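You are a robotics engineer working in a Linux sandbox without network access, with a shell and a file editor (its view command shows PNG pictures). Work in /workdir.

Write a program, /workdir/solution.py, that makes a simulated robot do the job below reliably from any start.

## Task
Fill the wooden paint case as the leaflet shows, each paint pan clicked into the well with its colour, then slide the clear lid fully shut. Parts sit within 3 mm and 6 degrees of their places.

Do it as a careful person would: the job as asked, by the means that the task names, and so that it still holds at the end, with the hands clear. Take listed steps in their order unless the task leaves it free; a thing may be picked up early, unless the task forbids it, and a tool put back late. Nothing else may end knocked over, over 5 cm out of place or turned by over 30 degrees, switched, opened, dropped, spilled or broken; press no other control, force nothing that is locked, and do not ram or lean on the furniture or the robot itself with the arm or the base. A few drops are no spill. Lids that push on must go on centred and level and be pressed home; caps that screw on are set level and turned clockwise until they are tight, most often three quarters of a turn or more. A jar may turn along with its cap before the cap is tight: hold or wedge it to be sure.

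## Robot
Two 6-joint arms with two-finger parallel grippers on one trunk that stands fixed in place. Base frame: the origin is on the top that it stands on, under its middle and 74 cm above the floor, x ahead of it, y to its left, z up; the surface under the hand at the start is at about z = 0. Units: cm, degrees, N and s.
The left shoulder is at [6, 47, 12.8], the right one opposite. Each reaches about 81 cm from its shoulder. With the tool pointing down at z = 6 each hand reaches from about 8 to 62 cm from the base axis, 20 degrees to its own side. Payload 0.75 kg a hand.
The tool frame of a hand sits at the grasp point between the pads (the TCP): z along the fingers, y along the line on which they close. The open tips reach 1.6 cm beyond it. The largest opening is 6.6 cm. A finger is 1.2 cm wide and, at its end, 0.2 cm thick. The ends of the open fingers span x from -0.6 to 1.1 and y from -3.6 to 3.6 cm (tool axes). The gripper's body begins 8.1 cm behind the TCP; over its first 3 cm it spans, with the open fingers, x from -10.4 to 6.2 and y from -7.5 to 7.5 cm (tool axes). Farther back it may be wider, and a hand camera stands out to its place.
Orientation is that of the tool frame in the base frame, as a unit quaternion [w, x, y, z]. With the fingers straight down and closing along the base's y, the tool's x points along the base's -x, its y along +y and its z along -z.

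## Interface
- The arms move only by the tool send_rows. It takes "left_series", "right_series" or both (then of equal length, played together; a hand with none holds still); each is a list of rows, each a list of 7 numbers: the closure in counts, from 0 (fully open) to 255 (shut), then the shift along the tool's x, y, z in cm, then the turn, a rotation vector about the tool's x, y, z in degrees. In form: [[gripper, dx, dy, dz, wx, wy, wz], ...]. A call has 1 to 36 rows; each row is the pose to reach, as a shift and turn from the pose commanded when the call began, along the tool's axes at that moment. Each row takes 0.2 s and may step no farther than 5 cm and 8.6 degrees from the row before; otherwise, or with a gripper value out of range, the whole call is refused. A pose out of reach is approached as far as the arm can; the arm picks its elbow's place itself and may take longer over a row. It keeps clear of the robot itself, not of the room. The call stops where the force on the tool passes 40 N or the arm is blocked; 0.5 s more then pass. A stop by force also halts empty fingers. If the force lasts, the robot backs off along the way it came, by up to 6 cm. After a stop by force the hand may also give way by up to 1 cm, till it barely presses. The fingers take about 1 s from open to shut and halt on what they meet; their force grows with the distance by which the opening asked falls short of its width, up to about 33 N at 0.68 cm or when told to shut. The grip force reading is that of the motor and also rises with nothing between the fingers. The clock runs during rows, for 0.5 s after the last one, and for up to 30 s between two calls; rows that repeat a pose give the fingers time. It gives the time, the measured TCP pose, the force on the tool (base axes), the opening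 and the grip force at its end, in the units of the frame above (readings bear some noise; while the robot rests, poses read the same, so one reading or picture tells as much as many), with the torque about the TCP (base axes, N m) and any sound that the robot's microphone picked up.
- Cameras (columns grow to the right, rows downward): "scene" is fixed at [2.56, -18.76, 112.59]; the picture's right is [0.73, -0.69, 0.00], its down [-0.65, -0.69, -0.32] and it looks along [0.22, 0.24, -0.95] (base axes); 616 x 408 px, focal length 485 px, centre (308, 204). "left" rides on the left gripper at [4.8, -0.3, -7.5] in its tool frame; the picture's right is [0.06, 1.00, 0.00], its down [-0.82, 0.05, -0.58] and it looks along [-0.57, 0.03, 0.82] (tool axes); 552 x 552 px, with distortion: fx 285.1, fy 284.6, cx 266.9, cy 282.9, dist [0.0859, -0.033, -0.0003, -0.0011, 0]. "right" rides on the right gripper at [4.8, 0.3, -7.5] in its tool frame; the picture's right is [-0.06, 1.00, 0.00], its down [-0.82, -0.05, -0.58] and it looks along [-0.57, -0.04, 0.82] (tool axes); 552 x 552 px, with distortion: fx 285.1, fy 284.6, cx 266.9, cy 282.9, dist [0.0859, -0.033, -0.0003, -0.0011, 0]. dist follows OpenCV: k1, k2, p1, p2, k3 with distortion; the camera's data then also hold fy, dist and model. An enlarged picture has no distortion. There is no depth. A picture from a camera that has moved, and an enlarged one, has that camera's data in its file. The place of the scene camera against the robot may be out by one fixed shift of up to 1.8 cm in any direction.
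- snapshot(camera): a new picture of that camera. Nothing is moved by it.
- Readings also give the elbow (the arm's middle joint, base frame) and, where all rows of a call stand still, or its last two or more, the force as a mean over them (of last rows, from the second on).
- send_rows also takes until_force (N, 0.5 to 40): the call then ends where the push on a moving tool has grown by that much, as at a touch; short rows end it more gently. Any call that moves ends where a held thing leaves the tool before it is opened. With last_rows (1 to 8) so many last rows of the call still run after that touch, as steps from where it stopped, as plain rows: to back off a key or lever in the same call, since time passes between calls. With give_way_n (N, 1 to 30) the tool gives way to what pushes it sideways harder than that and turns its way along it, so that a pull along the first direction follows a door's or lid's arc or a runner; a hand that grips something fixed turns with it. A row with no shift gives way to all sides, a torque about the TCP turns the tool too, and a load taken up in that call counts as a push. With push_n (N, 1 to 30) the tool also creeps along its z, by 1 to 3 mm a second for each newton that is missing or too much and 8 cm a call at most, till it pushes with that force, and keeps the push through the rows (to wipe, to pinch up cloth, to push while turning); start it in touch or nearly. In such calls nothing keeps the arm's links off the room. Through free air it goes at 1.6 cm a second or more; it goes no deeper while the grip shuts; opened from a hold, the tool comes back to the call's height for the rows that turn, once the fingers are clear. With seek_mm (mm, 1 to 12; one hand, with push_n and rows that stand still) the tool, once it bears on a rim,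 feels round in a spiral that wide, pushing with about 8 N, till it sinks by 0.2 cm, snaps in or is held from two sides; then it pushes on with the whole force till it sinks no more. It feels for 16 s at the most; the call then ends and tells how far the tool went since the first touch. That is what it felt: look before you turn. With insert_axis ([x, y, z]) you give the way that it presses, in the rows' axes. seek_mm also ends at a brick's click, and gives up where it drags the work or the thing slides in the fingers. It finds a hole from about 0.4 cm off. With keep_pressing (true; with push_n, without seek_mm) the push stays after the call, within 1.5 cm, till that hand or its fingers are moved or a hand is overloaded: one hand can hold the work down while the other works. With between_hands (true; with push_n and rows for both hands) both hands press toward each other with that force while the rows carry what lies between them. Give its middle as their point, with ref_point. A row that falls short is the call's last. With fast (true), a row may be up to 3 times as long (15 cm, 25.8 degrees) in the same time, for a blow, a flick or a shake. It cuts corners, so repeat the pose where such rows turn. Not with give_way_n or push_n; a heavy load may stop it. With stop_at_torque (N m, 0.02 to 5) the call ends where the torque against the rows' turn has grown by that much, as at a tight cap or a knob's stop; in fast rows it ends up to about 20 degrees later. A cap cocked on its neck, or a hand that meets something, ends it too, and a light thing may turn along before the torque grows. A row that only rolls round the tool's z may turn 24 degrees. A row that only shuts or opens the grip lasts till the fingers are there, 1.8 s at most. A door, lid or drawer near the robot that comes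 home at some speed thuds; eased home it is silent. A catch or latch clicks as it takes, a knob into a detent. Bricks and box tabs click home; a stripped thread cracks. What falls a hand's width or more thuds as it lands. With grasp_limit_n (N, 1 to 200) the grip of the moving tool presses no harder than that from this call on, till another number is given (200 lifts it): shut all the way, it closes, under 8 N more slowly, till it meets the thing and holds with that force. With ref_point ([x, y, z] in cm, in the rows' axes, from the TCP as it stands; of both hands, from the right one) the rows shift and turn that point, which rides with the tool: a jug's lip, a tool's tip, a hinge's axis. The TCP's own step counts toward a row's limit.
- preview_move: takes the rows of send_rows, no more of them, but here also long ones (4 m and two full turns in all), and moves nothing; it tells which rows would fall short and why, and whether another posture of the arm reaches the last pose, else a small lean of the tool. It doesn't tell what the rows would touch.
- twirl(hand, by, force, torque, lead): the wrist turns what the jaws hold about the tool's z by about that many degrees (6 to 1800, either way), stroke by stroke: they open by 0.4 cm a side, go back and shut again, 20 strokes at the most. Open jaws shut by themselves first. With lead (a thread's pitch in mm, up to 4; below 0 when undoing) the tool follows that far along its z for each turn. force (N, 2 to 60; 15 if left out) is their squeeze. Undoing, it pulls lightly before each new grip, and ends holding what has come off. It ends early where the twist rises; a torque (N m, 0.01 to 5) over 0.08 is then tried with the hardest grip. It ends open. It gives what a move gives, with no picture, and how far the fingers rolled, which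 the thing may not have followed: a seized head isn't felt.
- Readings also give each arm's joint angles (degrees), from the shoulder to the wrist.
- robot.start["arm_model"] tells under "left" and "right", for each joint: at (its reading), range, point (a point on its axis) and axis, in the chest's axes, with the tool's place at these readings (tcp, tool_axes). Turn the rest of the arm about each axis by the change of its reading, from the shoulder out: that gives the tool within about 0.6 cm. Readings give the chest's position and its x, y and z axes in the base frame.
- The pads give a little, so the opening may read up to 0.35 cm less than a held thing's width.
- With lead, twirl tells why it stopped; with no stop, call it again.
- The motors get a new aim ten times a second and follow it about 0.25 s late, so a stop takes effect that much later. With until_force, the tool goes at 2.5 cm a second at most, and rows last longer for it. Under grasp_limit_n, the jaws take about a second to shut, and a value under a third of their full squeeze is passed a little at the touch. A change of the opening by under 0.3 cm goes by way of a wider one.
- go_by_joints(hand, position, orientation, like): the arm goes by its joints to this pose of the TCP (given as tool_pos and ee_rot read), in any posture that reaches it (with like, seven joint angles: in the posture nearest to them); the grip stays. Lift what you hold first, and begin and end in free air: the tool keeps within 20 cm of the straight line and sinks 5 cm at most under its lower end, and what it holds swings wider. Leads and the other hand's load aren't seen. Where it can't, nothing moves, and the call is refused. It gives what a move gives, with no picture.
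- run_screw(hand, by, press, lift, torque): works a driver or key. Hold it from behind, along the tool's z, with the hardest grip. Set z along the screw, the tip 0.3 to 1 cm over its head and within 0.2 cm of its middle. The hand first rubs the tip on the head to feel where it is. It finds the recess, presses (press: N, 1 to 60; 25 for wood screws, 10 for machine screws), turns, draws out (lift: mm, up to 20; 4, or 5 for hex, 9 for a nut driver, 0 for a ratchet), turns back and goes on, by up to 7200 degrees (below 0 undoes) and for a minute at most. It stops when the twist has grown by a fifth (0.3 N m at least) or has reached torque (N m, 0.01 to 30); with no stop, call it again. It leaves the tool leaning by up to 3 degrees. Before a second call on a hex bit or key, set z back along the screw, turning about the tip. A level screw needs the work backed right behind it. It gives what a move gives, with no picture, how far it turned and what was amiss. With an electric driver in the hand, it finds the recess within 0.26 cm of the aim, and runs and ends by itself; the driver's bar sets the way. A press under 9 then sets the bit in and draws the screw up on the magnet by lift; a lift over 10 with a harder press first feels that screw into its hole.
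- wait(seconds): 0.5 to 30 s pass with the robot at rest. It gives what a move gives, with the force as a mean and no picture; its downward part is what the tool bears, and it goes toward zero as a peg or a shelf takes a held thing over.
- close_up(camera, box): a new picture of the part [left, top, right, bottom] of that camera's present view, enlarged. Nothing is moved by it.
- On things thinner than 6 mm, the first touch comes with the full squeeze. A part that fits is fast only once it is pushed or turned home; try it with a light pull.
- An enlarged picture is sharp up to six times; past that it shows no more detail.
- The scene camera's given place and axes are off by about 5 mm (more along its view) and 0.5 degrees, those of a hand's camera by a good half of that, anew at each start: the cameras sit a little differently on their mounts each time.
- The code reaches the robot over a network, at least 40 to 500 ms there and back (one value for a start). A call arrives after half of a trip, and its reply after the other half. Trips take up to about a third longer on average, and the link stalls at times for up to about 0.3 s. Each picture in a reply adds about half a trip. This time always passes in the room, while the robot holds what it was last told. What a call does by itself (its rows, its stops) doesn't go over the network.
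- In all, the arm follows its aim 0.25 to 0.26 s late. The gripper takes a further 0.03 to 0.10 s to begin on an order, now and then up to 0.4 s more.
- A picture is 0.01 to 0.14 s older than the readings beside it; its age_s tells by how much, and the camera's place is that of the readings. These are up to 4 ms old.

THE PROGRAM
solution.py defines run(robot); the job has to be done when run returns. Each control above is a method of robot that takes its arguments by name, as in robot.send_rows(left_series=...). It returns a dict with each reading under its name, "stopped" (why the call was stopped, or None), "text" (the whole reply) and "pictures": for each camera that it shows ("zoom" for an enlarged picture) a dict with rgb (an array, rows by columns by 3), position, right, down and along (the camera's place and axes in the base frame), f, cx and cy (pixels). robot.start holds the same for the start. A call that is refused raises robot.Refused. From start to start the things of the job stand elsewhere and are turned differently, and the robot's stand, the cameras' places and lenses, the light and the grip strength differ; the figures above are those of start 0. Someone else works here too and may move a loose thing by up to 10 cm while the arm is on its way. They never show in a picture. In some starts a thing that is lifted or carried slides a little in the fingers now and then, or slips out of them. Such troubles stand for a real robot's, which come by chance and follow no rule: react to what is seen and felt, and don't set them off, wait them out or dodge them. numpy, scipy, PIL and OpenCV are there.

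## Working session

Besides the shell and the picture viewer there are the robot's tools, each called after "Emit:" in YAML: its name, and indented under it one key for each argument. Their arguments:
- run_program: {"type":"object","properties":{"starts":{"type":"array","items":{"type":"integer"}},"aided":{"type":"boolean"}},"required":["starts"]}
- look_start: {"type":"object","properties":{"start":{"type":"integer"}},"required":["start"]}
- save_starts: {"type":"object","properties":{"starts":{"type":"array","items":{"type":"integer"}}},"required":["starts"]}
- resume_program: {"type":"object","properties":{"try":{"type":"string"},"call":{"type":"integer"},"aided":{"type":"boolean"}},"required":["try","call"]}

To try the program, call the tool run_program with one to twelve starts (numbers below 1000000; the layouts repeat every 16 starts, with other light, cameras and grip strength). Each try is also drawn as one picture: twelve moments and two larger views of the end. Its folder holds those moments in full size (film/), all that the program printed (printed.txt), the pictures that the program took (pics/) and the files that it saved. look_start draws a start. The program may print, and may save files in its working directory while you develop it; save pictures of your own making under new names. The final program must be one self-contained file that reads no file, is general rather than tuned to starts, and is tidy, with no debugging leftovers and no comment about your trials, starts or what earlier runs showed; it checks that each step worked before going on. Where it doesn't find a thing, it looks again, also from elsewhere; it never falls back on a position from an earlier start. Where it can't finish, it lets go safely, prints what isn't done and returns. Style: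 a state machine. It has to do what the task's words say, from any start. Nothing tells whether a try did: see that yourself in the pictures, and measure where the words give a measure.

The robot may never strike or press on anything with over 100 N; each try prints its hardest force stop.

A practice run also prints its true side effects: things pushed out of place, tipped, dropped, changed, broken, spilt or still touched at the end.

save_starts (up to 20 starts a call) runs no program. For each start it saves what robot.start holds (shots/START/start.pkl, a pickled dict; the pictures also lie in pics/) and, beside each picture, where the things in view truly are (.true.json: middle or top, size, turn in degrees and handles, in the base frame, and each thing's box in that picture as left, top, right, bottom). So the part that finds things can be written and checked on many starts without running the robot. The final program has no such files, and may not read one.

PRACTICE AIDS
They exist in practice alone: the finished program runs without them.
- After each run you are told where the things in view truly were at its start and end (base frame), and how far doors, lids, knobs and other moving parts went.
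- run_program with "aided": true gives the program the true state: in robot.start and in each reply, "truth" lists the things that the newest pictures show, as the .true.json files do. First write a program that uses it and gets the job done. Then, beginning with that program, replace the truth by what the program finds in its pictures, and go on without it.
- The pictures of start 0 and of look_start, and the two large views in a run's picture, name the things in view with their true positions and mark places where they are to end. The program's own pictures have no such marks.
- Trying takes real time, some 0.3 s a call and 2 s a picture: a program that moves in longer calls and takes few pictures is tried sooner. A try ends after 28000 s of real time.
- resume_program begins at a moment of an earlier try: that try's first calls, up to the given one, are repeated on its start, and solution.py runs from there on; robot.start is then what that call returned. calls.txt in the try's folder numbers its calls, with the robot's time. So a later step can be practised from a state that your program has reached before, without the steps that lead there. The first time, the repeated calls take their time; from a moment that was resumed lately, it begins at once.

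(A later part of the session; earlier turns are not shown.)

```bash
cd /workdir && ls -la . src dev runs && cat src/00_base.py
```

```text
.:
total 72
drwxr-xr-x  9 agent agent  4096 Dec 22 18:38 .
drwxr-xr-x 22 root  root   4096 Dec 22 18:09 ..
drwxr-xr-x  2 agent agent  4096 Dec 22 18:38 dev
drwxr-xr-x  2 agent agent  4096 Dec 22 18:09 pics
drwxr-xr-x 11 agent agent  4096 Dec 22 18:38 runs
drwxr-xr-x 18 agent agent  4096 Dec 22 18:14 shots
-rw-r--r--  1 agent agent 32740 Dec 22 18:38 solution.py
drwxr-xr-x  2 agent agent  4096 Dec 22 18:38 src
drwxr-xr-x  3 agent agent  4096 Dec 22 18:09 start0
drwxr-xr-x  2 agent agent  4096 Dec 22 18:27 tmp

dev:
total 40
drwxr-xr-x 2 agent agent 4096 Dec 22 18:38 .
drwxr-xr-x 9 agent agent 4096 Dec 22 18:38 ..
-rwxr-xr-x 1 agent agent  169 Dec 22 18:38 build.sh
-rw-r--r-- 1 agent agent 3321 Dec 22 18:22 ex0.py
-rw-r--r-- 1 agent agent 2781 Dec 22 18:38 ex1.py
-rw-r--r-- 1 agent agent  842 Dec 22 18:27 fitarm.py
-rw-r--r-- 1 agent agent 7569 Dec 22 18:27 fitcase.py
-rw-r--r-- 1 agent agent  831 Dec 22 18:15 mont.py
-rw-r--r-- 1 agent agent 1740 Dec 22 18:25 util.py

runs:
total 44
drwxr-xr-x 11 agent agent 4096 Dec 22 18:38 .
drwxr-xr-x  9 agent agent 4096 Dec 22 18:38 ..
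drwxr-xr-x  4 agent agent 4096 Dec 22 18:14 002_start0
drwxr-xr-x  4 agent agent 4096 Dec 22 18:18 003_start7
drwxr-xr-x  4 agent agent 4096 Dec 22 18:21 004_start7
drwxr-xr-x  4 agent agent 4096 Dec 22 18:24 005_start7
drwxr-xr-x  4 agent agent 4096 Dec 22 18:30 006_start12
drwxr-xr-x  4 agent agent 4096 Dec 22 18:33 007_start12
drwxr-xr-x  4 agent agent 4096 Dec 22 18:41 008_start10
drwxr-xr-x  4 agent agent 4096 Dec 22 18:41 008_start4
drwxr-xr-x  4 agent agent 4096 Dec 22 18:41 008_start9

src:
total 40
drwxr-xr-x 2 agent agent  4096 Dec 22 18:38 .
drwxr-xr-x 9 agent agent  4096 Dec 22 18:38 ..
-rw-r--r-- 1 agent agent  3720 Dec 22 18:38 00_base.py
-rw-r--r-- 1 agent agent 11990 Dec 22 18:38 10_arm.py
-rw-r--r-- 1 agent agent 10985 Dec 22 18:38 20_view.py
-rw-r--r-- 1 agent agent  3264 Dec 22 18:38 30_shapes.py
"""Fill the paint case as its leaflet shows and slide the lid shut.

Both arms first calibrate themselves by looking at the case, whose shape is known.  Every part is
then located, in the hand and in the case, by fitting its edges to the pictures of a hand camera.
Units are cm, degrees, N and s; a pose is a 4 x 4 matrix.
"""
import itertools
import math
from collections import namedtuple

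import cv2
import numpy as np
from scipy.optimize import least_squares
from scipy.spatial import ConvexHull
from scipy.spatial.transform import Rotation


class Trouble(Exception):
    """A step did not work; the state machine decides how to go on."""


# ---------------------------------------------------------------------------------------------
# Poses and solids
# ---------------------------------------------------------------------------------------------

inv = np.linalg.inv
norm = np.linalg.norm
UP = np.array([0.0, 0.0, 1.0])


def turn(x=0.0, y=0.0, z=0.0):
    """Rotation matrix of a rotation vector."""
    return cv2.Rodrigues(np.radians([x, y, z]))[0]


def rotvec(R):
    return np.degrees(Rotation.from_matrix(R).as_rotvec())


def pose(p=(0, 0, 0), R=None):
    T = np.eye(4)
    T[:3, 3] = p
    if R is not None:
        T[:3, :3] = R
    return T


def flat(x, y, yaw=0.0, z=0.0):
    """Pose of something that lies level."""
    return pose((x, y, z), turn(z=yaw))


def twist(v):
    """Pose from a shift and a rotation vector."""
    return pose(v[:3], turn(*v[3:]))


def untwist(T):
    return np.r_[T[:3, 3], rotvec(T[:3, :3])]


def raised(T, dz):
    return pose((0, 0, dz)) @ T


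def apply(T, points):
    return np.asarray(points, float) @ T[:3, :3].T + T[:3, 3]


def yaw_of(T):
    return math.degrees(math.atan2(T[1, 0], T[0, 0]))


def tilt_of(T):
    return math.degrees(math.acos(np.clip(T[2, 2], -1, 1)))


def levelled(T, z=0.0):
    return flat(T[0, 3], T[1, 3], yaw_of(T), z)


def wrap(angle, period=360.0):
    return (angle + period / 2) % period - period / 2


def apart(A, B):
    """Horizontal distance between two poses."""
    return norm(A[:2, 3] - B[:2, 3])


def tool_down(p, yaw=0.0, pitch=0.0):
    """Tool pose with the fingers down, leaning by pitch toward the heading yaw."""
    return pose(p, turn(z=yaw) @ turn(y=-pitch) @ np.diag([-1.0, 1.0, -1.0]))


def corners(xs, ys, zs):
    return np.array(list(itertools.product(xs, ys, zs)), float)


def ring(radius, z, n=32, centre=(0.0, 0.0)):
    a = np.arange(n) * 2 * np.pi / n
    return np.c_[centre[0] + radius * np.cos(a), centre[1] + radius * np.sin(a), np.full(n, z)]


class Solid:
    """A convex body, kept as its faces' planes."""

    def __init__(self, points, planes=None):
        self.points = np.asarray(points, float)
        if planes is None:
            planes = np.unique(ConvexHull(self.points).equations.round(6), axis=0)
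        self.planes = planes

    def at(self, T):
        return Solid(apply(T, self.points), self.planes @ inv(T))

    def distance(self, points):
        """Distance of the points from the body (a lower bound; negative inside)."""
        return (points @ self.planes[:, :3].T + self.planes[:, 3]).max(axis=-1)

    def hides(self, points, eye, margin):
        """Which points the body, grown by margin, hides from the eye."""
        start = points @ self.planes[:, :3].T + self.planes[:, 3] - margin
        end = self.planes[:, :3] @ eye + self.planes[:, 3] - margin
        cross = start / (start - end + 1e-12)
        enter = np.where(start > 0, cross, 0).max(axis=1)
        leave = np.where(end > 0, cross, 1).min(axis=1)
        return ~((start > 0) & (end > 0)).any(axis=1) & (enter < leave)


def box(xs, ys, zs):
    return Solid(corners(xs, ys, zs))
```

```bash
cd /workdir && cat src/10_arm.py
```

```text
# ---------------------------------------------------------------------------------------------
# Arms
# ---------------------------------------------------------------------------------------------

UPPER_ARM, FOREARM, HAND, ELBOW_KINK = 30.594, 30.0, 19.97, 11.31
LINK_TO_TOOL = np.array([[0.0, 0.0, 1.0], [0.0, 1.0, 0.0], [-1.0, 0.0, 0.0]])
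JOINT_MIN = np.array([-165, -98, 33, -110, 15, -165])
JOINT_MAX = np.array([165, 64, 173, 110, 120, 165])
JOINT_SLACK = np.array([0.08, 0.25, 0.25, 0.2, 0.2, 0.25])
WIDEST = 6.6
FINGERTIP = 1.6

# Calibration: joint offsets, camera on its mount, shift of the base, sag under the arm's weight.
CAL_SIGMA = np.r_[[3.0] * 6, [0.3] * 3, [0.4] * 3, [0.6] * 3, [0.3] * 3]


def finger_solids(width):
    """The two fingers in the tool frame: a wedge and a knuckle each."""
    solids = []
    for s in (1, -1):
        y = s * width / 2
        wedge = np.r_[corners((-0.6, 0.6), (y, y + s * 0.2), (FINGERTIP,)),
                      corners((-2.75, 2.75), (y, y + s * 2.2), (-5.0,))]
        solids += [Solid(wedge), box((-3.5, 3.55), (y, y + s * 2.3), (-8.1, -5.3))]
    return solids


def hand_points(width):
    """Points on the skin of the hand, in the tool frame."""
    points = []
    for h in (0, 0.5, 1, 1.6, 2.3, 3.2, 4.5, 6.6, 8.5):
        half, thick = min(0.6 + 0.33 * h, 3.5), min(0.2 + 0.3 * h, 2.3)
        ys = np.array([width / 2, width / 2 + thick])
        points.append(corners((-half, 0, half), np.r_[ys, -ys], (FINGERTIP - h,)))
    points.append(corners(np.linspace(-4, 6.2, 4), np.linspace(-7.5, 7.5, 6), (-8.1, -11.1)))
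    points.append(corners((-7, -10.4), (-4, 0, 4), (-8.1, -11.1)))
    points.append(corners((-13.5, -9, -4, 4), (-4, 0, 4), (-11.5, -15, -19)))
    return np.concatenate(points)


class Arm:
    """One arm: its calibrated kinematics, its hand camera and moves that allow for friction."""

    def __init__(self, robot, side):
        self.robot, self.side = robot, side
        self.sign = 1 if side == "left" else -1
        self.shoulder = np.add(robot.start["chest position"],
                               robot.start["arm_model"][side]["point"][1])
        self.cal = np.zeros(len(CAL_SIGMA))
        self.balance = np.ones(3)
        self.closure = 0
        self.heard = ""
        self.read(robot.start)
        self.mount = inv(self.nominal(self.q)) @ camera_pose(robot.start["pictures"][side])
        self.aim = self.q.copy()

    # Kinematics.  Joint vectors are in terms of the readings; poses are true ones.

    def links(self, q):
        waist = turn(z=q[0])
        elbow = self.shoulder + waist @ turn(y=q[1] + ELBOW_KINK)[:, 2] * UPPER_ARM
        forearm = waist @ turn(y=q[1] + q[2] - 90)
        wrist = elbow + forearm[:, 0] * FOREARM
        R = forearm @ turn(x=q[3]) @ turn(y=q[4]) @ turn(x=q[5]) @ LINK_TO_TOOL
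        return elbow, wrist, pose(wrist + HAND * R[:, 2], R)

    def nominal(self, q):
        return self.links(q)[2]

    def nominal_joints(self, T):
        w = T[:3, 3] - HAND * T[:3, 2] - self.shoulder
        r, d = math.hypot(w[0], w[1]), norm(w)
        if not 3 < d < UPPER_ARM + FOREARM:
            return None
        waist = math.degrees(math.atan2(w[1], w[0]))
        inner = math.acos((UPPER_ARM ** 2 + FOREARM ** 2 - d * d) / (2 * UPPER_ARM * FOREARM))
        rise = math.acos((UPPER_ARM ** 2 + d * d - FOREARM ** 2) / (2 * UPPER_ARM * d))
        elbow = 180 + ELBOW_KINK - math.degrees(inner)
        shoulder = 90 - ELBOW_KINK - math.degrees(math.atan2(w[2], r) + rise)
        M = (turn(z=waist) @ turn(y=shoulder + elbow - 90)).T @ T[:3, :3] @ LINK_TO_TOOL.T
        wrist = math.atan2(M[1, 0], -M[2, 0]), math.acos(np.clip(M[0, 0], -1, 1)), \
            math.atan2(M[0, 1], M[0, 2])
        return np.r_[waist, shoulder, elbow, np.degrees(wrist)]

    @staticmethod
    def levers(q):
        """How much of the arm's weight bears on shoulder, elbow and wrist (0 to 1)."""
        wrist = math.cos(math.radians(q[1] + q[2] + q[4] - 90))
        elbow = 0.8 * math.cos(math.radians(q[1] + q[2] - 90)) + 0.2 * wrist
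        shoulder = 0.55 * math.sin(math.radians(q[1] + ELBOW_KINK)) + 0.45 * elbow
        return np.array([shoulder, elbow, wrist])

    def offsets(self, q, cal):
        offsets = cal[:6].copy()
        offsets[[1, 2, 4]] += cal[15:18] * self.levers(q)
        return offsets

    def forward(self, q, cal=None):
        cal = self.cal if cal is None else cal
        return pose(cal[12:15]) @ self.nominal(q + self.offsets(q, cal))

    def camera(self, q, cal=None):
        cal = self.cal if cal is None else cal
        return self.forward(q, cal) @ self.mount @ twist(cal[6:12])

    def joints(self, T):
        """Joints that put the tool at T, or None if it is out of reach."""
        q = self.nominal_joints(pose(-self.cal[12:15]) @ T)
        if q is None:
            return None
        q = q - self.offsets(q - self.cal[:6], self.cal)
        return q if np.all((q >= JOINT_MIN) & (q <= JOINT_MAX)) else None

    @property
    def tool(self):
        return self.forward(self.q)

    def heading(self, p):
        """Direction of a point as seen from the shoulder."""
        return math.degrees(math.atan2(p[1] - self.shoulder[1], p[0] - self.shoulder[0]))

    def skin(self, q, hand):
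        """Points on the hand and the forearm."""
        elbow, wrist, T = self.links(q + self.cal[:6])
        forearm = np.linspace(wrist, elbow, 6)[:, None] + corners((-3, 3), (-3, 3), (-3,))
        return np.r_[apply(T, hand), forearm.reshape(-1, 3)] + self.cal[12:15]

    # Motion

    def read(self, reply):
        w, x, y, z = reply[self.side + "_ee_rot"]
        T = pose(reply[self.side + "_tool_pos"], Rotation.from_quat([x, y, z, w]).as_matrix())
        self.q = self.nominal_joints(T)
        self.width = reply[self.side + "_width"]
        self.force = np.array(reply[self.side + "_ft_force"])

    def sync(self):
        """Command the present pose outright, so that the commanded pose is known."""
        T = self.nominal(self.q + self.drag(self.q, np.zeros(6)))
        x, y, z, w = Rotation.from_matrix(T[:3, :3]).as_quat().tolist()
        try:
            self.read(self.robot.go_by_joints(hand=self.side, position=T[:3, 3].tolist(),
                                              orientation=[w, x, y, z]))
            self.aim = self.nominal_joints(T)
        except self.robot.Refused:
            self.aim = self.q.copy()

    def drag(self, q, way):
        """How far the aim has to lead the joints for them to move the given way (+1, 0, -1)."""
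        load = max(self.levers(q)[0], 0.1)
        sag = np.array([0, 1.4 * load - 0.1, 0.35, 0, 0.05, 0])
        friction = np.array([0.08, 0.35 + 0.55 * load, 0.2, 0.12, 0.1, 0.15])
        return way * friction - sag

    def send(self, aims, **options):
        """Send one row for each aim.  Tells whether all of them ran."""
        back = inv(self.nominal(self.aim))
        rows = [[int(self.closure), *untwist(back @ self.nominal(a)).tolist()] for a in aims]
        reply = self.robot.send_rows(**{self.side + "_series": rows}, **options)
        self.read(reply)
        self.heard += reply["text"]
        if reply["stopped"] or "out of reach" in reply["text"]:
            self.aim = self.q.copy()
            return False
        self.aim = np.array(aims[-1])
        return True

    def drive(self, aims, **options):
        """Send any number of aims, in as many calls as the rows' limits need."""
        chain, last = [], self.aim
        for aim in aims:
            step = untwist(inv(self.nominal(last)) @ self.nominal(aim))
            n = math.ceil(max(norm(step[:3]) / 4.5, norm(step[3:]) / 7.5, 0.01))
            chain += list(np.linspace(last, aim, n + 1)[1:])
            last = aim
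        while chain:
            back = inv(self.nominal(self.aim))
            n = 1
            while n < min(36, len(chain)) and norm(untwist(back @ self.nominal(chain[n]))[3:]) < 140:
                n += 1
            if not self.send(chain[:n], **options):
                return False
            chain = chain[n:]
        return True

    def follow(self, path, speed=3.2):
        """Move along a path of joint vectors, at speed cm a row."""
        path = np.array([self.q, *path])
        poses = [self.nominal(q) for q in path]
        steps = [untwist(inv(a) @ b) for a, b in zip(poses, poses[1:])]
        clock = np.cumsum([0] + [max(norm(s[:3]) / speed, norm(s[3:]) / min(2.2 * speed, 6.5), 1e-6)
                                 for s in steps])
        rows = math.ceil(clock[-1]) + 1
        ticks = np.cumsum([0.5] + [1.0] * (rows - 2) + [0.5])
        way, last, aims = np.zeros(6), self.q, []
        for t in ticks / ticks[-1] * clock[-1]:
            q = np.array([np.interp(t, clock, column) for column in path.T])
            way = np.where(np.abs(q - last) > 0.02, np.sign(q - last), way)
            aims.append(q + self.drag(q, way))
            last = q
        return self.drive(aims)

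    def line(self, start, end):
        """Joint path for a straight move between two poses, or None if it is out of reach."""
        step = untwist(inv(start) @ end)
        n = math.ceil(max(norm(step[:3]), norm(step[3:]) / 4, 1))
        path = [self.joints(start @ twist(step * k / n)) for k in range(1, n + 1)]
        if any(q is None for q in path) or np.abs(np.diff(path, axis=0)).max(initial=0) > 45:
            return None
        return path

    def glide(self, goal, speed=2.0):
        """Move straight to the goal."""
        path = self.line(self.tool, goal) or [self.joints(goal)]
        if path[-1] is None or np.abs(path[0] - self.q).max() > 45:
            raise Trouble(f"the {self.side} hand cannot reach where it has to go")
        return self.follow(path, speed)

    def nudge(self, target, movable):
        """Aim the movable joints so that they come to rest at the target."""
        way = np.sign(target - self.q)
        lead = way * np.maximum(way * (self.aim - self.q), way * self.drag(self.q, 0.7 * way))
        return self.drive([np.where(movable, target + lead, self.aim)])

    def settle(self, goal, point=(0, 0, 0), tolerance=0.06, height=0.25, tries=8):
        """Bring a point that rides with the tool to where it is when the tool is at goal.

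        The large joints stick and slip, so they only come near and the wrist does the rest.
        Gives the horizontal error that is left.
        """
        target, place = self.joints(goal), apply(goal, point)
        if target is None:
            raise Trouble(f"the {self.side} hand cannot reach where it has to go")

        def miss(q):
            T = self.forward(q)
            return np.r_[apply(T, point) - place, rotvec(T[:3, :3] @ goal[:3, :3].T)]

        for _ in range(tries):
            error = miss(self.q)
            if norm(error[:2]) < tolerance and abs(error[2]) < height \
                    and norm(error[3:5]) < 1.2 and abs(error[5]) < 0.5:
                break
            slopes = np.array([(miss(self.q + d) - error) / 0.1 for d in 0.1 * np.eye(6)]).T
            left = error + slopes[:, 3:] @ np.linalg.lstsq(slopes[[0, 1, 5], 3:], -error[[0, 1, 5]],
                                                          rcond=0.02)[0]
            movable = np.r_[[abs(left[2]) > 0.8 * height or norm(left[3:5]) > 0.9] * 3, [False] * 3]
            movable &= np.abs(target - self.q) > 0.5 * JOINT_SLACK
            change = np.where(movable, target - self.q, 0)
            change[3:] = np.linalg.lstsq(slopes[[0, 1, 5], 3:], -(error + slopes @ change)[[0, 1, 5]],
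                                         rcond=0.02)[0]
            movable[3:] = np.abs(change[3:]) > np.array([0.06, 0.06, 0.25])
            self.nudge(self.q + change, movable)
        return norm(miss(self.q)[:2])

    def grip(self, width, **options):
        """Open or shut the fingers to a width."""
        self.closure = round(255 * np.clip(1 - width / WIDEST, 0, 1))
        self.send([self.aim], **options)
```

```bash
cd /workdir && cat src/20_view.py src/30_shapes.py dev/ex1.py dev/util.py dev/mont.py dev/build.sh
```

```text
# ---------------------------------------------------------------------------------------------
# Pictures and edge fitting
# ---------------------------------------------------------------------------------------------

TABLE_TINT = np.array([1.07, 1.0, 0.82])
PAINT = dict(red=(2, 9, 0.6), orange=(22, 8, 0.66), yellow=(44, 8, 0.66),
             green=(131, 30, 0.36), blue=(222, 18, 0.45), purple=(277, 22, 0.36))
PINK = (350, 14, 0.3)

# What grows across an edge, toward its inside, as weights on red, green and blue.
BRIGHT, DARK, ANY = (0.34, 0.33, 0.33), (-0.34, -0.33, -0.33), (0, 0, 0)
TINT = dict(red=(1, -0.5, -0.5), orange=(1, 0, -1), yellow=(0.5, 0.5, -1),
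            green=(-0.8, 1, -0.2), blue=(-0.8, -0.2, 1), purple=(0.3, -1, 0.7))

Blob = namedtuple("Blob", "colour pixel outline")
Fit = namedtuple("Fit", "pose score count weight")


def camera_pose(picture):
    u, _, v = np.linalg.svd(np.array([picture["right"], picture["down"], picture["along"]]).T)
    return pose(picture["position"], u @ v)


def segment(a, b, inward, contrast, spacing=0.4):
    """Samples along a straight edge: place, direction, way to the inside, contrast."""
    a, b = np.array(a, float), np.array(b, float)
    n = max(2, round(norm(b - a) / spacing))
    places = a + ((np.arange(n) + 0.7) / (n + 0.4))[:, None] * (b - a)
    return np.c_[places, np.tile(np.r_[(b - a) / norm(b - a), inward, contrast], (n, 1))]


def rectangle(xs, ys, z, contrast, spacing=0.4):
    edges = []
    for k, s in ((0, 1), (1, -1)):
        edges.append(segment((xs[0], ys[k], z), (xs[1], ys[k], z), (0, s, 0), contrast, spacing))
        edges.append(segment((xs[k], ys[0], z), (xs[k], ys[1], z), (s, 0, 0), contrast, spacing))
    return np.concatenate(edges)


def circle(centre, radius, z, contrast, n=24):
    out = ring(1, 0, n)
    return np.c_[ring(radius, z, n, centre), np.cross(UP, out), -out, np.tile(contrast, (n, 1))]


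def silhouette(points, eye, contrast, spacing=0.2):
    """Samples along the outline that a convex cloud of points shows to the eye."""
    middle = points.mean(axis=0)
    along = (middle - eye) / norm(middle - eye)
    across = np.linalg.svd(along[None])[2][1:]
    seen = (points - eye) @ across.T / np.maximum((points - eye) @ along, 0.1)[:, None]
    loop = points[cv2.convexHull(seen.astype(np.float32), returnPoints=False)[:, 0]]
    loop = np.r_[loop, loop[:1]]
    length = np.cumsum(np.r_[0, norm(np.diff(loop, axis=0), axis=1)])
    marks = np.arange(spacing / 2, length[-1], spacing)
    k = np.searchsorted(length, marks) - 1
    direction = (loop[k + 1] - loop[k]) / (length[k + 1] - length[k])[:, None]
    places = loop[k] + direction * (marks - length[k])[:, None]
    return np.c_[places, direction, middle - places, np.tile(contrast, (len(k), 1))]


class View:
    """A picture with the pose of its camera."""

    def __init__(self, picture, T, balance, hand=()):
        self.place(T)
        self.hand = hand
        self.rgb = picture["rgb"].astype(np.float32) * (balance / 255).astype(np.float32)
        self.smooth = cv2.GaussianBlur(self.rgb, (0, 0), 0.7)
        self.hsv = cv2.cvtColor(self.smooth, cv2.COLOR_RGB2HSV)
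        self.focal = np.array([picture["f"], picture.get("fy", picture["f"])], float)
        self.centre = np.array([picture["cx"], picture["cy"]], float) - 0.5
        self.lens = np.array(picture.get("dist", np.zeros(5)), float)
        self.size = np.array(self.rgb.shape[1::-1])

    def place(self, T):
        self.pose, self.back, self.eye = T, inv(T), T[:3, 3]

    def project(self, points):
        c = apply(self.back, points)
        x, y = (c[:, :2] / np.maximum(c[:, 2:], 1e-3)).T
        k1, k2, p1, p2, k3 = self.lens
        r = np.minimum(x * x + y * y, 2.2)
        gain = 1 + r * (k1 + r * (k2 + r * k3))
        x, y = np.clip(x, -9, 9), np.clip(y, -9, 9)
        bent = np.c_[x * gain + 2 * p1 * x * y + p2 * (r + 2 * x * x),
                     y * gain + 2 * p2 * x * y + p1 * (r + 2 * y * y)]
        return bent * self.focal + self.centre

    def on_plane(self, pixels, z):
        """Where the pixels' rays meet the level plane at height z."""
        plain = ((np.reshape(pixels, (-1, 1, 2)) - self.centre) / self.focal).astype(float)
        plain = cv2.undistortPoints(plain, np.eye(3), self.lens)[:, 0]
        rays = np.c_[plain, np.ones(len(plain))] @ self.pose[:3, :3].T
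        reach = (z - self.eye[2]) / np.minimum(rays[:, 2], -1e-3)
        return self.eye + rays * np.where(reach > 0, reach, 1e4)[:, None]

    def sees(self, points, covers=(), margin=0.1, border=3):
        """Which points lie in the picture, hidden neither by the fingers nor by the covers."""
        pixels = self.project(points)
        seen = np.all((pixels > border) & (pixels < self.size - 1 - border), axis=1)
        for solids, grown in ((self.hand, 0.12), (covers, margin)):
            for solid in solids:
                seen &= ~solid.hides(points, self.eye, grown)
        return seen

    def sample(self, image, pixels):
        pixels = pixels.astype(np.float32)
        return cv2.remap(image, pixels[..., 0], pixels[..., 1], cv2.INTER_LINEAR,
                         borderMode=cv2.BORDER_REPLICATE)

    def mask(self, hue, spread, saturation):
        h, s, v = self.hsv.transpose(2, 0, 1)
        return (np.abs(wrap(h - hue)) < spread) & (s > saturation) & (v > 0.13)

    @staticmethod
    def patches(mask, colour=None, least=12):
        outlines = cv2.findContours(mask.astype(np.uint8), cv2.RETR_EXTERNAL, cv2.CHAIN_APPROX_NONE)[0]
        blobs = []
        for outline in outlines:
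            m = cv2.moments(outline)
            if m["m00"] >= least:
                blobs.append(Blob(colour, np.array([m["m10"], m["m01"]]) / m["m00"], outline[:, 0]))
        return blobs

    def paint_blobs(self, least=12):
        return [blob for colour in PAINT for blob in self.patches(self.mask(*PAINT[colour]), colour, least)]

    def footprint(self, blob, z):
        """Middle, length, width and direction of a blob, were it to lie at height z."""
        points = self.on_plane(blob.outline, z)[:, :2].astype(np.float32)
        middle, (a, b), angle = cv2.minAreaRect(points)
        return np.array(middle), max(a, b), min(a, b), angle if a >= b else angle + 90

    def find_edges(self, pixels, normals, contrast, reach):
        """Search along the normals for each edge: its distance and whether there is one."""
        steps = np.arange(-reach - 0.5, reach + 0.6, 0.5)
        profile = self.sample(self.smooth, pixels[:, None] + steps[:, None] * normals[:, None])
        slope = (profile[:, 2:] - profile[:, :-2]) / (profile.mean(axis=(1, 2))[:, None, None] + 0.08)
        steps = steps[1:-1]
        signed = np.einsum("nsc,nc->ns", slope, contrast)
        strength = np.where(contrast.any(axis=1)[:, None], signed, norm(slope, axis=2) * 0.6)
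        peaks = np.zeros_like(strength)
        inner = strength[:, 1:-1]
        peaks[:, 1:-1] = inner * ((inner >= strength[:, :-2]) & (inner >= strength[:, 2:]))
        k = np.clip((np.sqrt(np.maximum(peaks, 0)) * (1 - 0.5 * (steps / reach) ** 2)).argmax(axis=1),
                    1, len(steps) - 2)
        rows = np.arange(len(k))
        a, b, c = strength[rows, k - 1], strength[rows, k], strength[rows, k + 1]
        fine = np.clip(0.5 * (a - c) / np.minimum(a - 2 * b + c, -1e-9), -0.5, 0.5)
        return steps[k] + 0.5 * fine, peaks[rows, k] > 0.025

    def fit(self, edges_for, start, sigma, reach=8.0, covers=(), frame=None):
        """Fit an edge model, beginning at the pose start.

        sigma tells how far the pose may be from start, as shift and turn in the given frame.
        The score is the share of the visible samples that have an edge where the model has one.
        """
        frame = start if frame is None else frame
        rest = inv(frame) @ start
        prior = np.diag(1 / np.square(sigma))
        x, T = np.zeros(6), start
        stages = [reach] + [r for r in (14, 9, 6, 4, 2.5) if r < reach] + [2.0, 2.0]
        for stage in stages:
            edges = edges_for(apply(inv(T), self.eye))
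            edges = edges[self.sees(apply(T, edges[:, :3]), covers)]
            if len(edges) < 8:
                return Fit(start, 0.0, 0, np.zeros((6, 6)))
            points = edges[:, :3]
            pixels = self.project(apply(T, points))
            along = self.project(apply(T, points + 0.01 * edges[:, 3:6])) - pixels
            inside = self.project(apply(T, points + 0.01 * edges[:, 6:9])) - pixels
            normals = along[:, ::-1] * [-1, 1] / (norm(along, axis=1)[:, None] + 1e-12)
            normals *= np.where((normals * inside).sum(axis=1) < 0, -1, 1)[:, None]
            offset, found = self.find_edges(pixels, normals, edges[:, 9:], stage)
            slopes = np.array([((self.project(apply(frame @ twist(x + d) @ rest, points)) - pixels)
                                * normals).sum(axis=1) * 1e3 for d in 1e-3 * np.eye(6)]).T
            step = np.zeros(6)
            for scale in (0.7, 0.5, 0.35, 0.25, 0.25):
                weight = found / (1 + ((offset - slopes @ step) / (scale * stage)) ** 2)
                weighted = slopes.T * weight
                step = np.linalg.solve(weighted @ slopes + prior, weighted @ offset - prior @ x)
            x += step
            T = frame @ twist(x) @ rest
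        good = found & (np.abs(offset - slopes @ step) < 1.0)
        return Fit(T, good.mean(), int(good.sum()), weighted @ slopes)

    def constellation(self, marks, slack):
        """Level poses at which coloured discs (colour, x, y, z, radius) match the paint blobs."""
        blobs = self.paint_blobs(least=6)
        pairs = []
        for k, (colour, x, y, z, radius) in enumerate(marks):
            for blob in (b for b in blobs if b.colour == colour):
                middle, length, width, _ = self.footprint(blob, z)
                if 1.1 * radius < width < 2.7 * radius and length < 5 * radius:
                    pairs.append((k, complex(x, y), complex(*middle)))
        if len(pairs) < 3:
            return []
        mark, model, seen = map(np.array, zip(*pairs))
        guesses = {}
        for i, j in itertools.combinations(range(len(pairs)), 2):
            if mark[i] == mark[j]:
                continue
            spin = (seen[j] - seen[i]) / (model[j] - model[i])
            if abs(abs(spin) - 1) > slack:
                continue
            error = np.abs(seen[i] + spin * (model - model[i]) - seen)
            hits = np.flatnonzero(error < 0.3 + 2.5 * slack)
            if len(set(mark[hits])) >= 3:
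                a, b = model[hits], seen[hits]
                spin = np.vdot(a - a.mean(), b - b.mean())
                origin = b.mean() - a.mean() * spin / abs(spin)
                guesses[tuple(hits)] = (len(set(mark[hits])),
                                        flat(origin.real, origin.imag, np.angle(spin, deg=True)))
        return sorted(guesses.values(), key=lambda guess: -guess[0])


# ---------------------------------------------------------------------------------------------
# The things.  Each has its origin under its middle; the case's x points to its open end.
# ---------------------------------------------------------------------------------------------

WELL_FLOOR, TRAY_TOP, GROOVE_FLOOR, CASE_TOP = 1.75, 2.2, 3.4, 4.3
WELLS = dict(red=(2.7, 4.4), orange=(-2.3, 4.4), yellow=(-7.3, 4.4),
             green=(2.7, -0.6), blue=(-2.3, -0.6), purple=(-7.3, -0.6))
RECESSES = dict(palette=((5.625, 9.775), (-2.475, 6.275)), eraser=((5.325, 9.675), (-5.975, -3.825)),
                brush=((-9.95, 4.35), (-5.6, -4.2)))
CASE_WALLS = [box((-11.5, 10.1), (7.6, 8.6), (0, CASE_TOP)), box((-11.5, 10.1), (-8.6, -7.6), (0, CASE_TOP)),
              box((-11.5, -10.5), (-8.6, 8.6), (0, CASE_TOP)), box((10.5, 11.5), (-8.6, 8.6), (0, GROOVE_FLOOR))]
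CASE_BLOCK = box((-11.5, 11.5), (-8.6, 8.6), (0, CASE_TOP))
PAINT_RADIUS, PAINT_LEVEL = 1.45, 1.5


def rounded_block(length, width, height, corner, bevel):
    """Points on a block with round upright corners and bevelled upper and lower edges."""
    points = []
    for a in np.radians([0, 30, 60, 90]):
        radius, rise = corner - bevel * (1 - math.cos(a)), bevel * (1 - math.sin(a))
        for z in (rise, height - rise):
            arc = ring(radius, z, 24)
            arc[:, :2] += np.sign(arc[:, :2].round(9)) * [length / 2 - corner, width / 2 - corner]
            points.append(arc)
    return np.concatenate(points)


PAN_SKIN = np.r_[ring(1.6, 0.0, 64), ring(1.6, 1.5, 64)]
ERASER_SKIN = rounded_block(4.2, 2.0, 1.5, 0.2, 0.15)
PALETTE_SKIN = rounded_block(4.0, 8.6, 1.5, 0.5, 0.08)
BRUSH_SKIN = np.concatenate([ring(r, x, 24)[:, [2, 0, 1]] + (0, 0, 0.6)
                             for x, r in ((-3.6, 0.6), (5.0, 0.6), (6.9, 0.3), (7.0, 0.18))])
KNOB_SKIN = rounded_block(1.5, 5.5, 1.8, 0.15, 0.1) + (10.0, 0, 0.3)


def case_edges(eye, filled):
    sunk = []
    for colour, well in WELLS.items():
        if colour in filled:
            sunk.append(circle(well, PAINT_RADIUS, WELL_FLOOR + PAINT_LEVEL, DARK, 32))
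        else:
            sunk += [circle(well, 0.9, WELL_FLOOR, TINT[colour]), circle(well, 1.66, TRAY_TOP, DARK)]
    sunk += [rectangle(*sides, TRAY_TOP, DARK) for name, sides in RECESSES.items() if name not in filled]
    sunk = np.concatenate(sunk)
    for wall in CASE_WALLS:
        sunk = sunk[~wall.hides(sunk[:, :3], eye, 0.1)]
    rim = [segment((-11.5, -8.6, CASE_TOP), (-11.5, 8.6, CASE_TOP), (1, 0, 0), ANY),
           segment((-10.5, -7.6, CASE_TOP), (-10.5, 7.6, CASE_TOP), (-1, 0, 0), BRIGHT),
           segment((11.5, -7.6, GROOVE_FLOOR), (11.5, 7.6, GROOVE_FLOOR), (-1, 0, 0), ANY),
           segment((10.5, -7.6, GROOVE_FLOOR), (10.5, 7.6, GROOVE_FLOOR), (1, 0, 0), BRIGHT)]
    for s in (1, -1):
        rim += [segment((-11.5, s * 8.6, CASE_TOP), (10.1, s * 8.6, CASE_TOP), (0, -s, 0), ANY),
                segment((-10.5, s * 7.6, CASE_TOP), (10.1, s * 7.6, CASE_TOP), (0, s, 0), BRIGHT)]
    return np.concatenate([sunk, *rim])


def case_marks(filled):
    return [(colour, *well, WELL_FLOOR + PAINT_LEVEL, PAINT_RADIUS) if colour in filled
            else (colour, *well, WELL_FLOOR, 0.9) for colour, well in WELLS.items()]


import pickle
np.set_printoptions(suppress=True,linewidth=200,precision=2)
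class Spy:
    def __init__(s,robot): s.r=robot; s.start=robot.start; s.Refused=robot.Refused; s.log=[]; s.truth={}; s.note(robot.start)
    def note(s,r):
        for t in r.get('truth',[]) or []: s.truth[t['name']]=t
    def __getattr__(s,n):
        def f(**kw):
            r=getattr(s.r,n)(**kw); s.note(r); s.last=r
            extra=[l[:250] for l in r['text'].split('\n') if not l.startswith(('time_s','left_','right_','chest','left joints allow','right joints allow','stops so far','taken')) and 'times; it has' not in l]
            if extra: print('   >>',r.get('time_s'),extra)
            return r
        return f
def run(robot):
    robot=Spy(robot); arms=[Arm(robot,s) for s in ('left','right')]; shots=[]; lags=[]
    def go(a,T):
        q=a.joints(T)
        if q is None: return False
        mid=a.joints(raised(T,5)); q0=a.q.copy()
        a.follow(list(np.linspace(a.q,q,12))); lags.append((a.side,q0,q,a.aim.copy(),a.q.copy(),a.force,robot.last[a.side+'_wrist_torque'])); return True
    def snap(a,tag):
        p=robot.snapshot(camera=a.side)['pictures'][a.side]; shots.append((a.side,tag,a.q.copy(),a.width,p))
    def park(a): go(a,tool_down((26,a.sign*47,26),0,0))
    for a in arms: a.sync(); park(a)
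    for a in arms:
        s=a.sign
        for r,h,z,p in ((30,0,32,-15),(32,-30,32,-15),(32,-60,32,-15),(32,-90,32,-15),(45,-70,30,0),(45,-45,30,0),(42,-20,30,0),(40,-45,30,25)):
            h*=s; go(a,tool_down((6+r*math.cos(math.radians(h)),47*s+r*math.sin(math.radians(h)),z),h,p)); snap(a,'survey')
        c=np.array(robot.truth['wooden paint case']['centre'][:2]); h=a.heading(c)
        for dy,back,z,p in ((0,8,20,0),(-90,0,16,0),(-150,0,12,0),(0,2,11,25),(0,0,11,0),(90,0,12,0),(150,0,16,0),(0,6,14,-10)):
            u=np.array([math.cos(math.radians(h)),math.sin(math.radians(h))])
            for extra in (0,8,16,24):
                T=tool_down((*(c-u*back),z),h,p+extra)@pose(R=turn(z=dy))
                if go(a,T): snap(a,'case'); break
        park(a)
    for n,t in robot.truth.items():
        if any(k in n for k in ('carton','leaflet','case','purple','orange')): continue
        c=np.array(t['centre']); a=arms[0] if c[1]>0 else arms[1]
        if 'lid' in n: c[:2]+=6*np.array([math.cos(math.radians(t['yaw'])),math.sin(math.radians(t['yaw']))])
        if c[0]>44 or norm(c[:2])<18: continue
        go(a,tool_down((*c[:2],15),a.heading(c),8))
        for dy,z in ((0,9),(90,9)):
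            if go(a,tool_down((*c[:2],z),a.heading(c)+dy*a.sign,0)): snap(a,n)
        go(a,tool_down((*c[:2],15),a.heading(c),8)); park(a)
    pickle.dump(dict(shots=shots,lags=lags,truth=robot.truth,start={k:v for k,v in robot.start.items()}),open('log.pkl','wb'))
import numpy as np, cv2, json, pickle, glob, sys
from scipy.spatial.transform import Rotation as Rot
np.set_printoptions(suppress=True,linewidth=200,precision=3)
def pose(R,p):
    T=np.eye(4); T[:3,:3]=R; T[:3,3]=p; return T
def rv(v): return Rot.from_rotvec(np.radians(v)).as_matrix()
def rvec(R): return np.degrees(Rot.from_matrix(R).as_rotvec())
inv=np.linalg.inv
def loadpic(f):
    d=json.load(open(f[:-4]+'.json')); d['rgb']=cv2.imread(f)[:,:,::-1].copy(); return d
def campose(d):
    R=np.array([d['right'],d['down'],d['along']]).T; U,_,V=np.linalg.svd(R); return pose(U@V,d['position'])
def proj(d,Pc):
    x=Pc[:,0]/Pc[:,2]; y=Pc[:,1]/Pc[:,2]
    if 'dist' in d:
        k1,k2,p1,p2,k3=d['dist']; r=x*x+y*y; rr=np.minimum(r,2.2); s=1+k1*rr+k2*rr*rr+k3*rr**3
        x,y=x*s+2*p1*x*y+p2*(r+2*x*x),y*s+p1*(r+2*y*y)+2*p2*x*y
    return np.stack([d['f']*x+d['cx'],d.get('fy',d['f'])*y+d['cy']],1)
def xf(T,P): return np.asarray(P)@T[:3,:3].T+T[:3,3]
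def rectify(d,Tco,z,xr,yr,res=40,grid=True):
    xs=np.arange(xr[0],xr[1],1/res); ys=np.arange(yr[1],yr[0],-1/res)
    X,Y=np.meshgrid(xs,ys); uv=proj(d,xf(Tco,np.stack([X.ravel(),Y.ravel(),np.full(X.size,z)],1))).astype(np.float32)-0.5
    im=cv2.remap(d['rgb'],uv[:,0].reshape(X.shape),uv[:,1].reshape(X.shape),cv2.INTER_CUBIC)[:,:,::-1].copy()
    if grid:
        for x in range(int(np.ceil(xr[0])),int(xr[1])+1):
            cv2.putText(im,str(x),(int((x-xr[0])*res)-6,12),0,.4,(0,0,255),1)
            for y in range(int(np.ceil(yr[0])),int(yr[1])+1):
                cv2.circle(im,(int((x-xr[0])*res),int((yr[1]-y)*res)),1,(0,255,255),-1)
        for y in range(int(np.ceil(yr[0])),int(yr[1])+1): cv2.putText(im,str(y),(0,int((yr[1]-y)*res)+4),0,.4,(0,0,255),1)
    return im
import sys, cv2, numpy as np
def mont(files, out, cols=2, scale=1.0, labels=True):
    ims=[cv2.imread(f) if isinstance(f,str) else f for f in files]
    ims=[cv2.resize(i,None,fx=scale,fy=scale,interpolation=cv2.INTER_CUBIC if scale>1 else cv2.INTER_AREA) for i in ims]
    h=max(i.shape[0] for i in ims); w=max(i.shape[1] for i in ims)
    rows=(len(ims)+cols-1)//cols
    M=np.zeros((rows*h,cols*w,3),np.uint8)
    for k,i in enumerate(ims):
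        y,x=(k//cols)*h,(k%cols)*w
        M[y:y+i.shape[0],x:x+i.shape[1]]=i
        if labels and isinstance(files[k],str):
            p=files[k].split('/')
            cv2.putText(M,(p[-3][-9:]+' ' if len(p)>2 else '')+p[-1][:-4],(x+3,y+14),0,0.45,(0,255,255),1)
    cv2.imwrite(out,M)
if __name__=='__main__':
    mont(sys.argv[4:],sys.argv[1],int(sys.argv[2]),float(sys.argv[3]))
#!/bin/bash
# usage: build.sh [dev files...]  -> solution.py
cd /workdir; cat src/*.py "$@" > solution.py; python3 -c "import ast;ast.parse(open('solution.py').read())"
```

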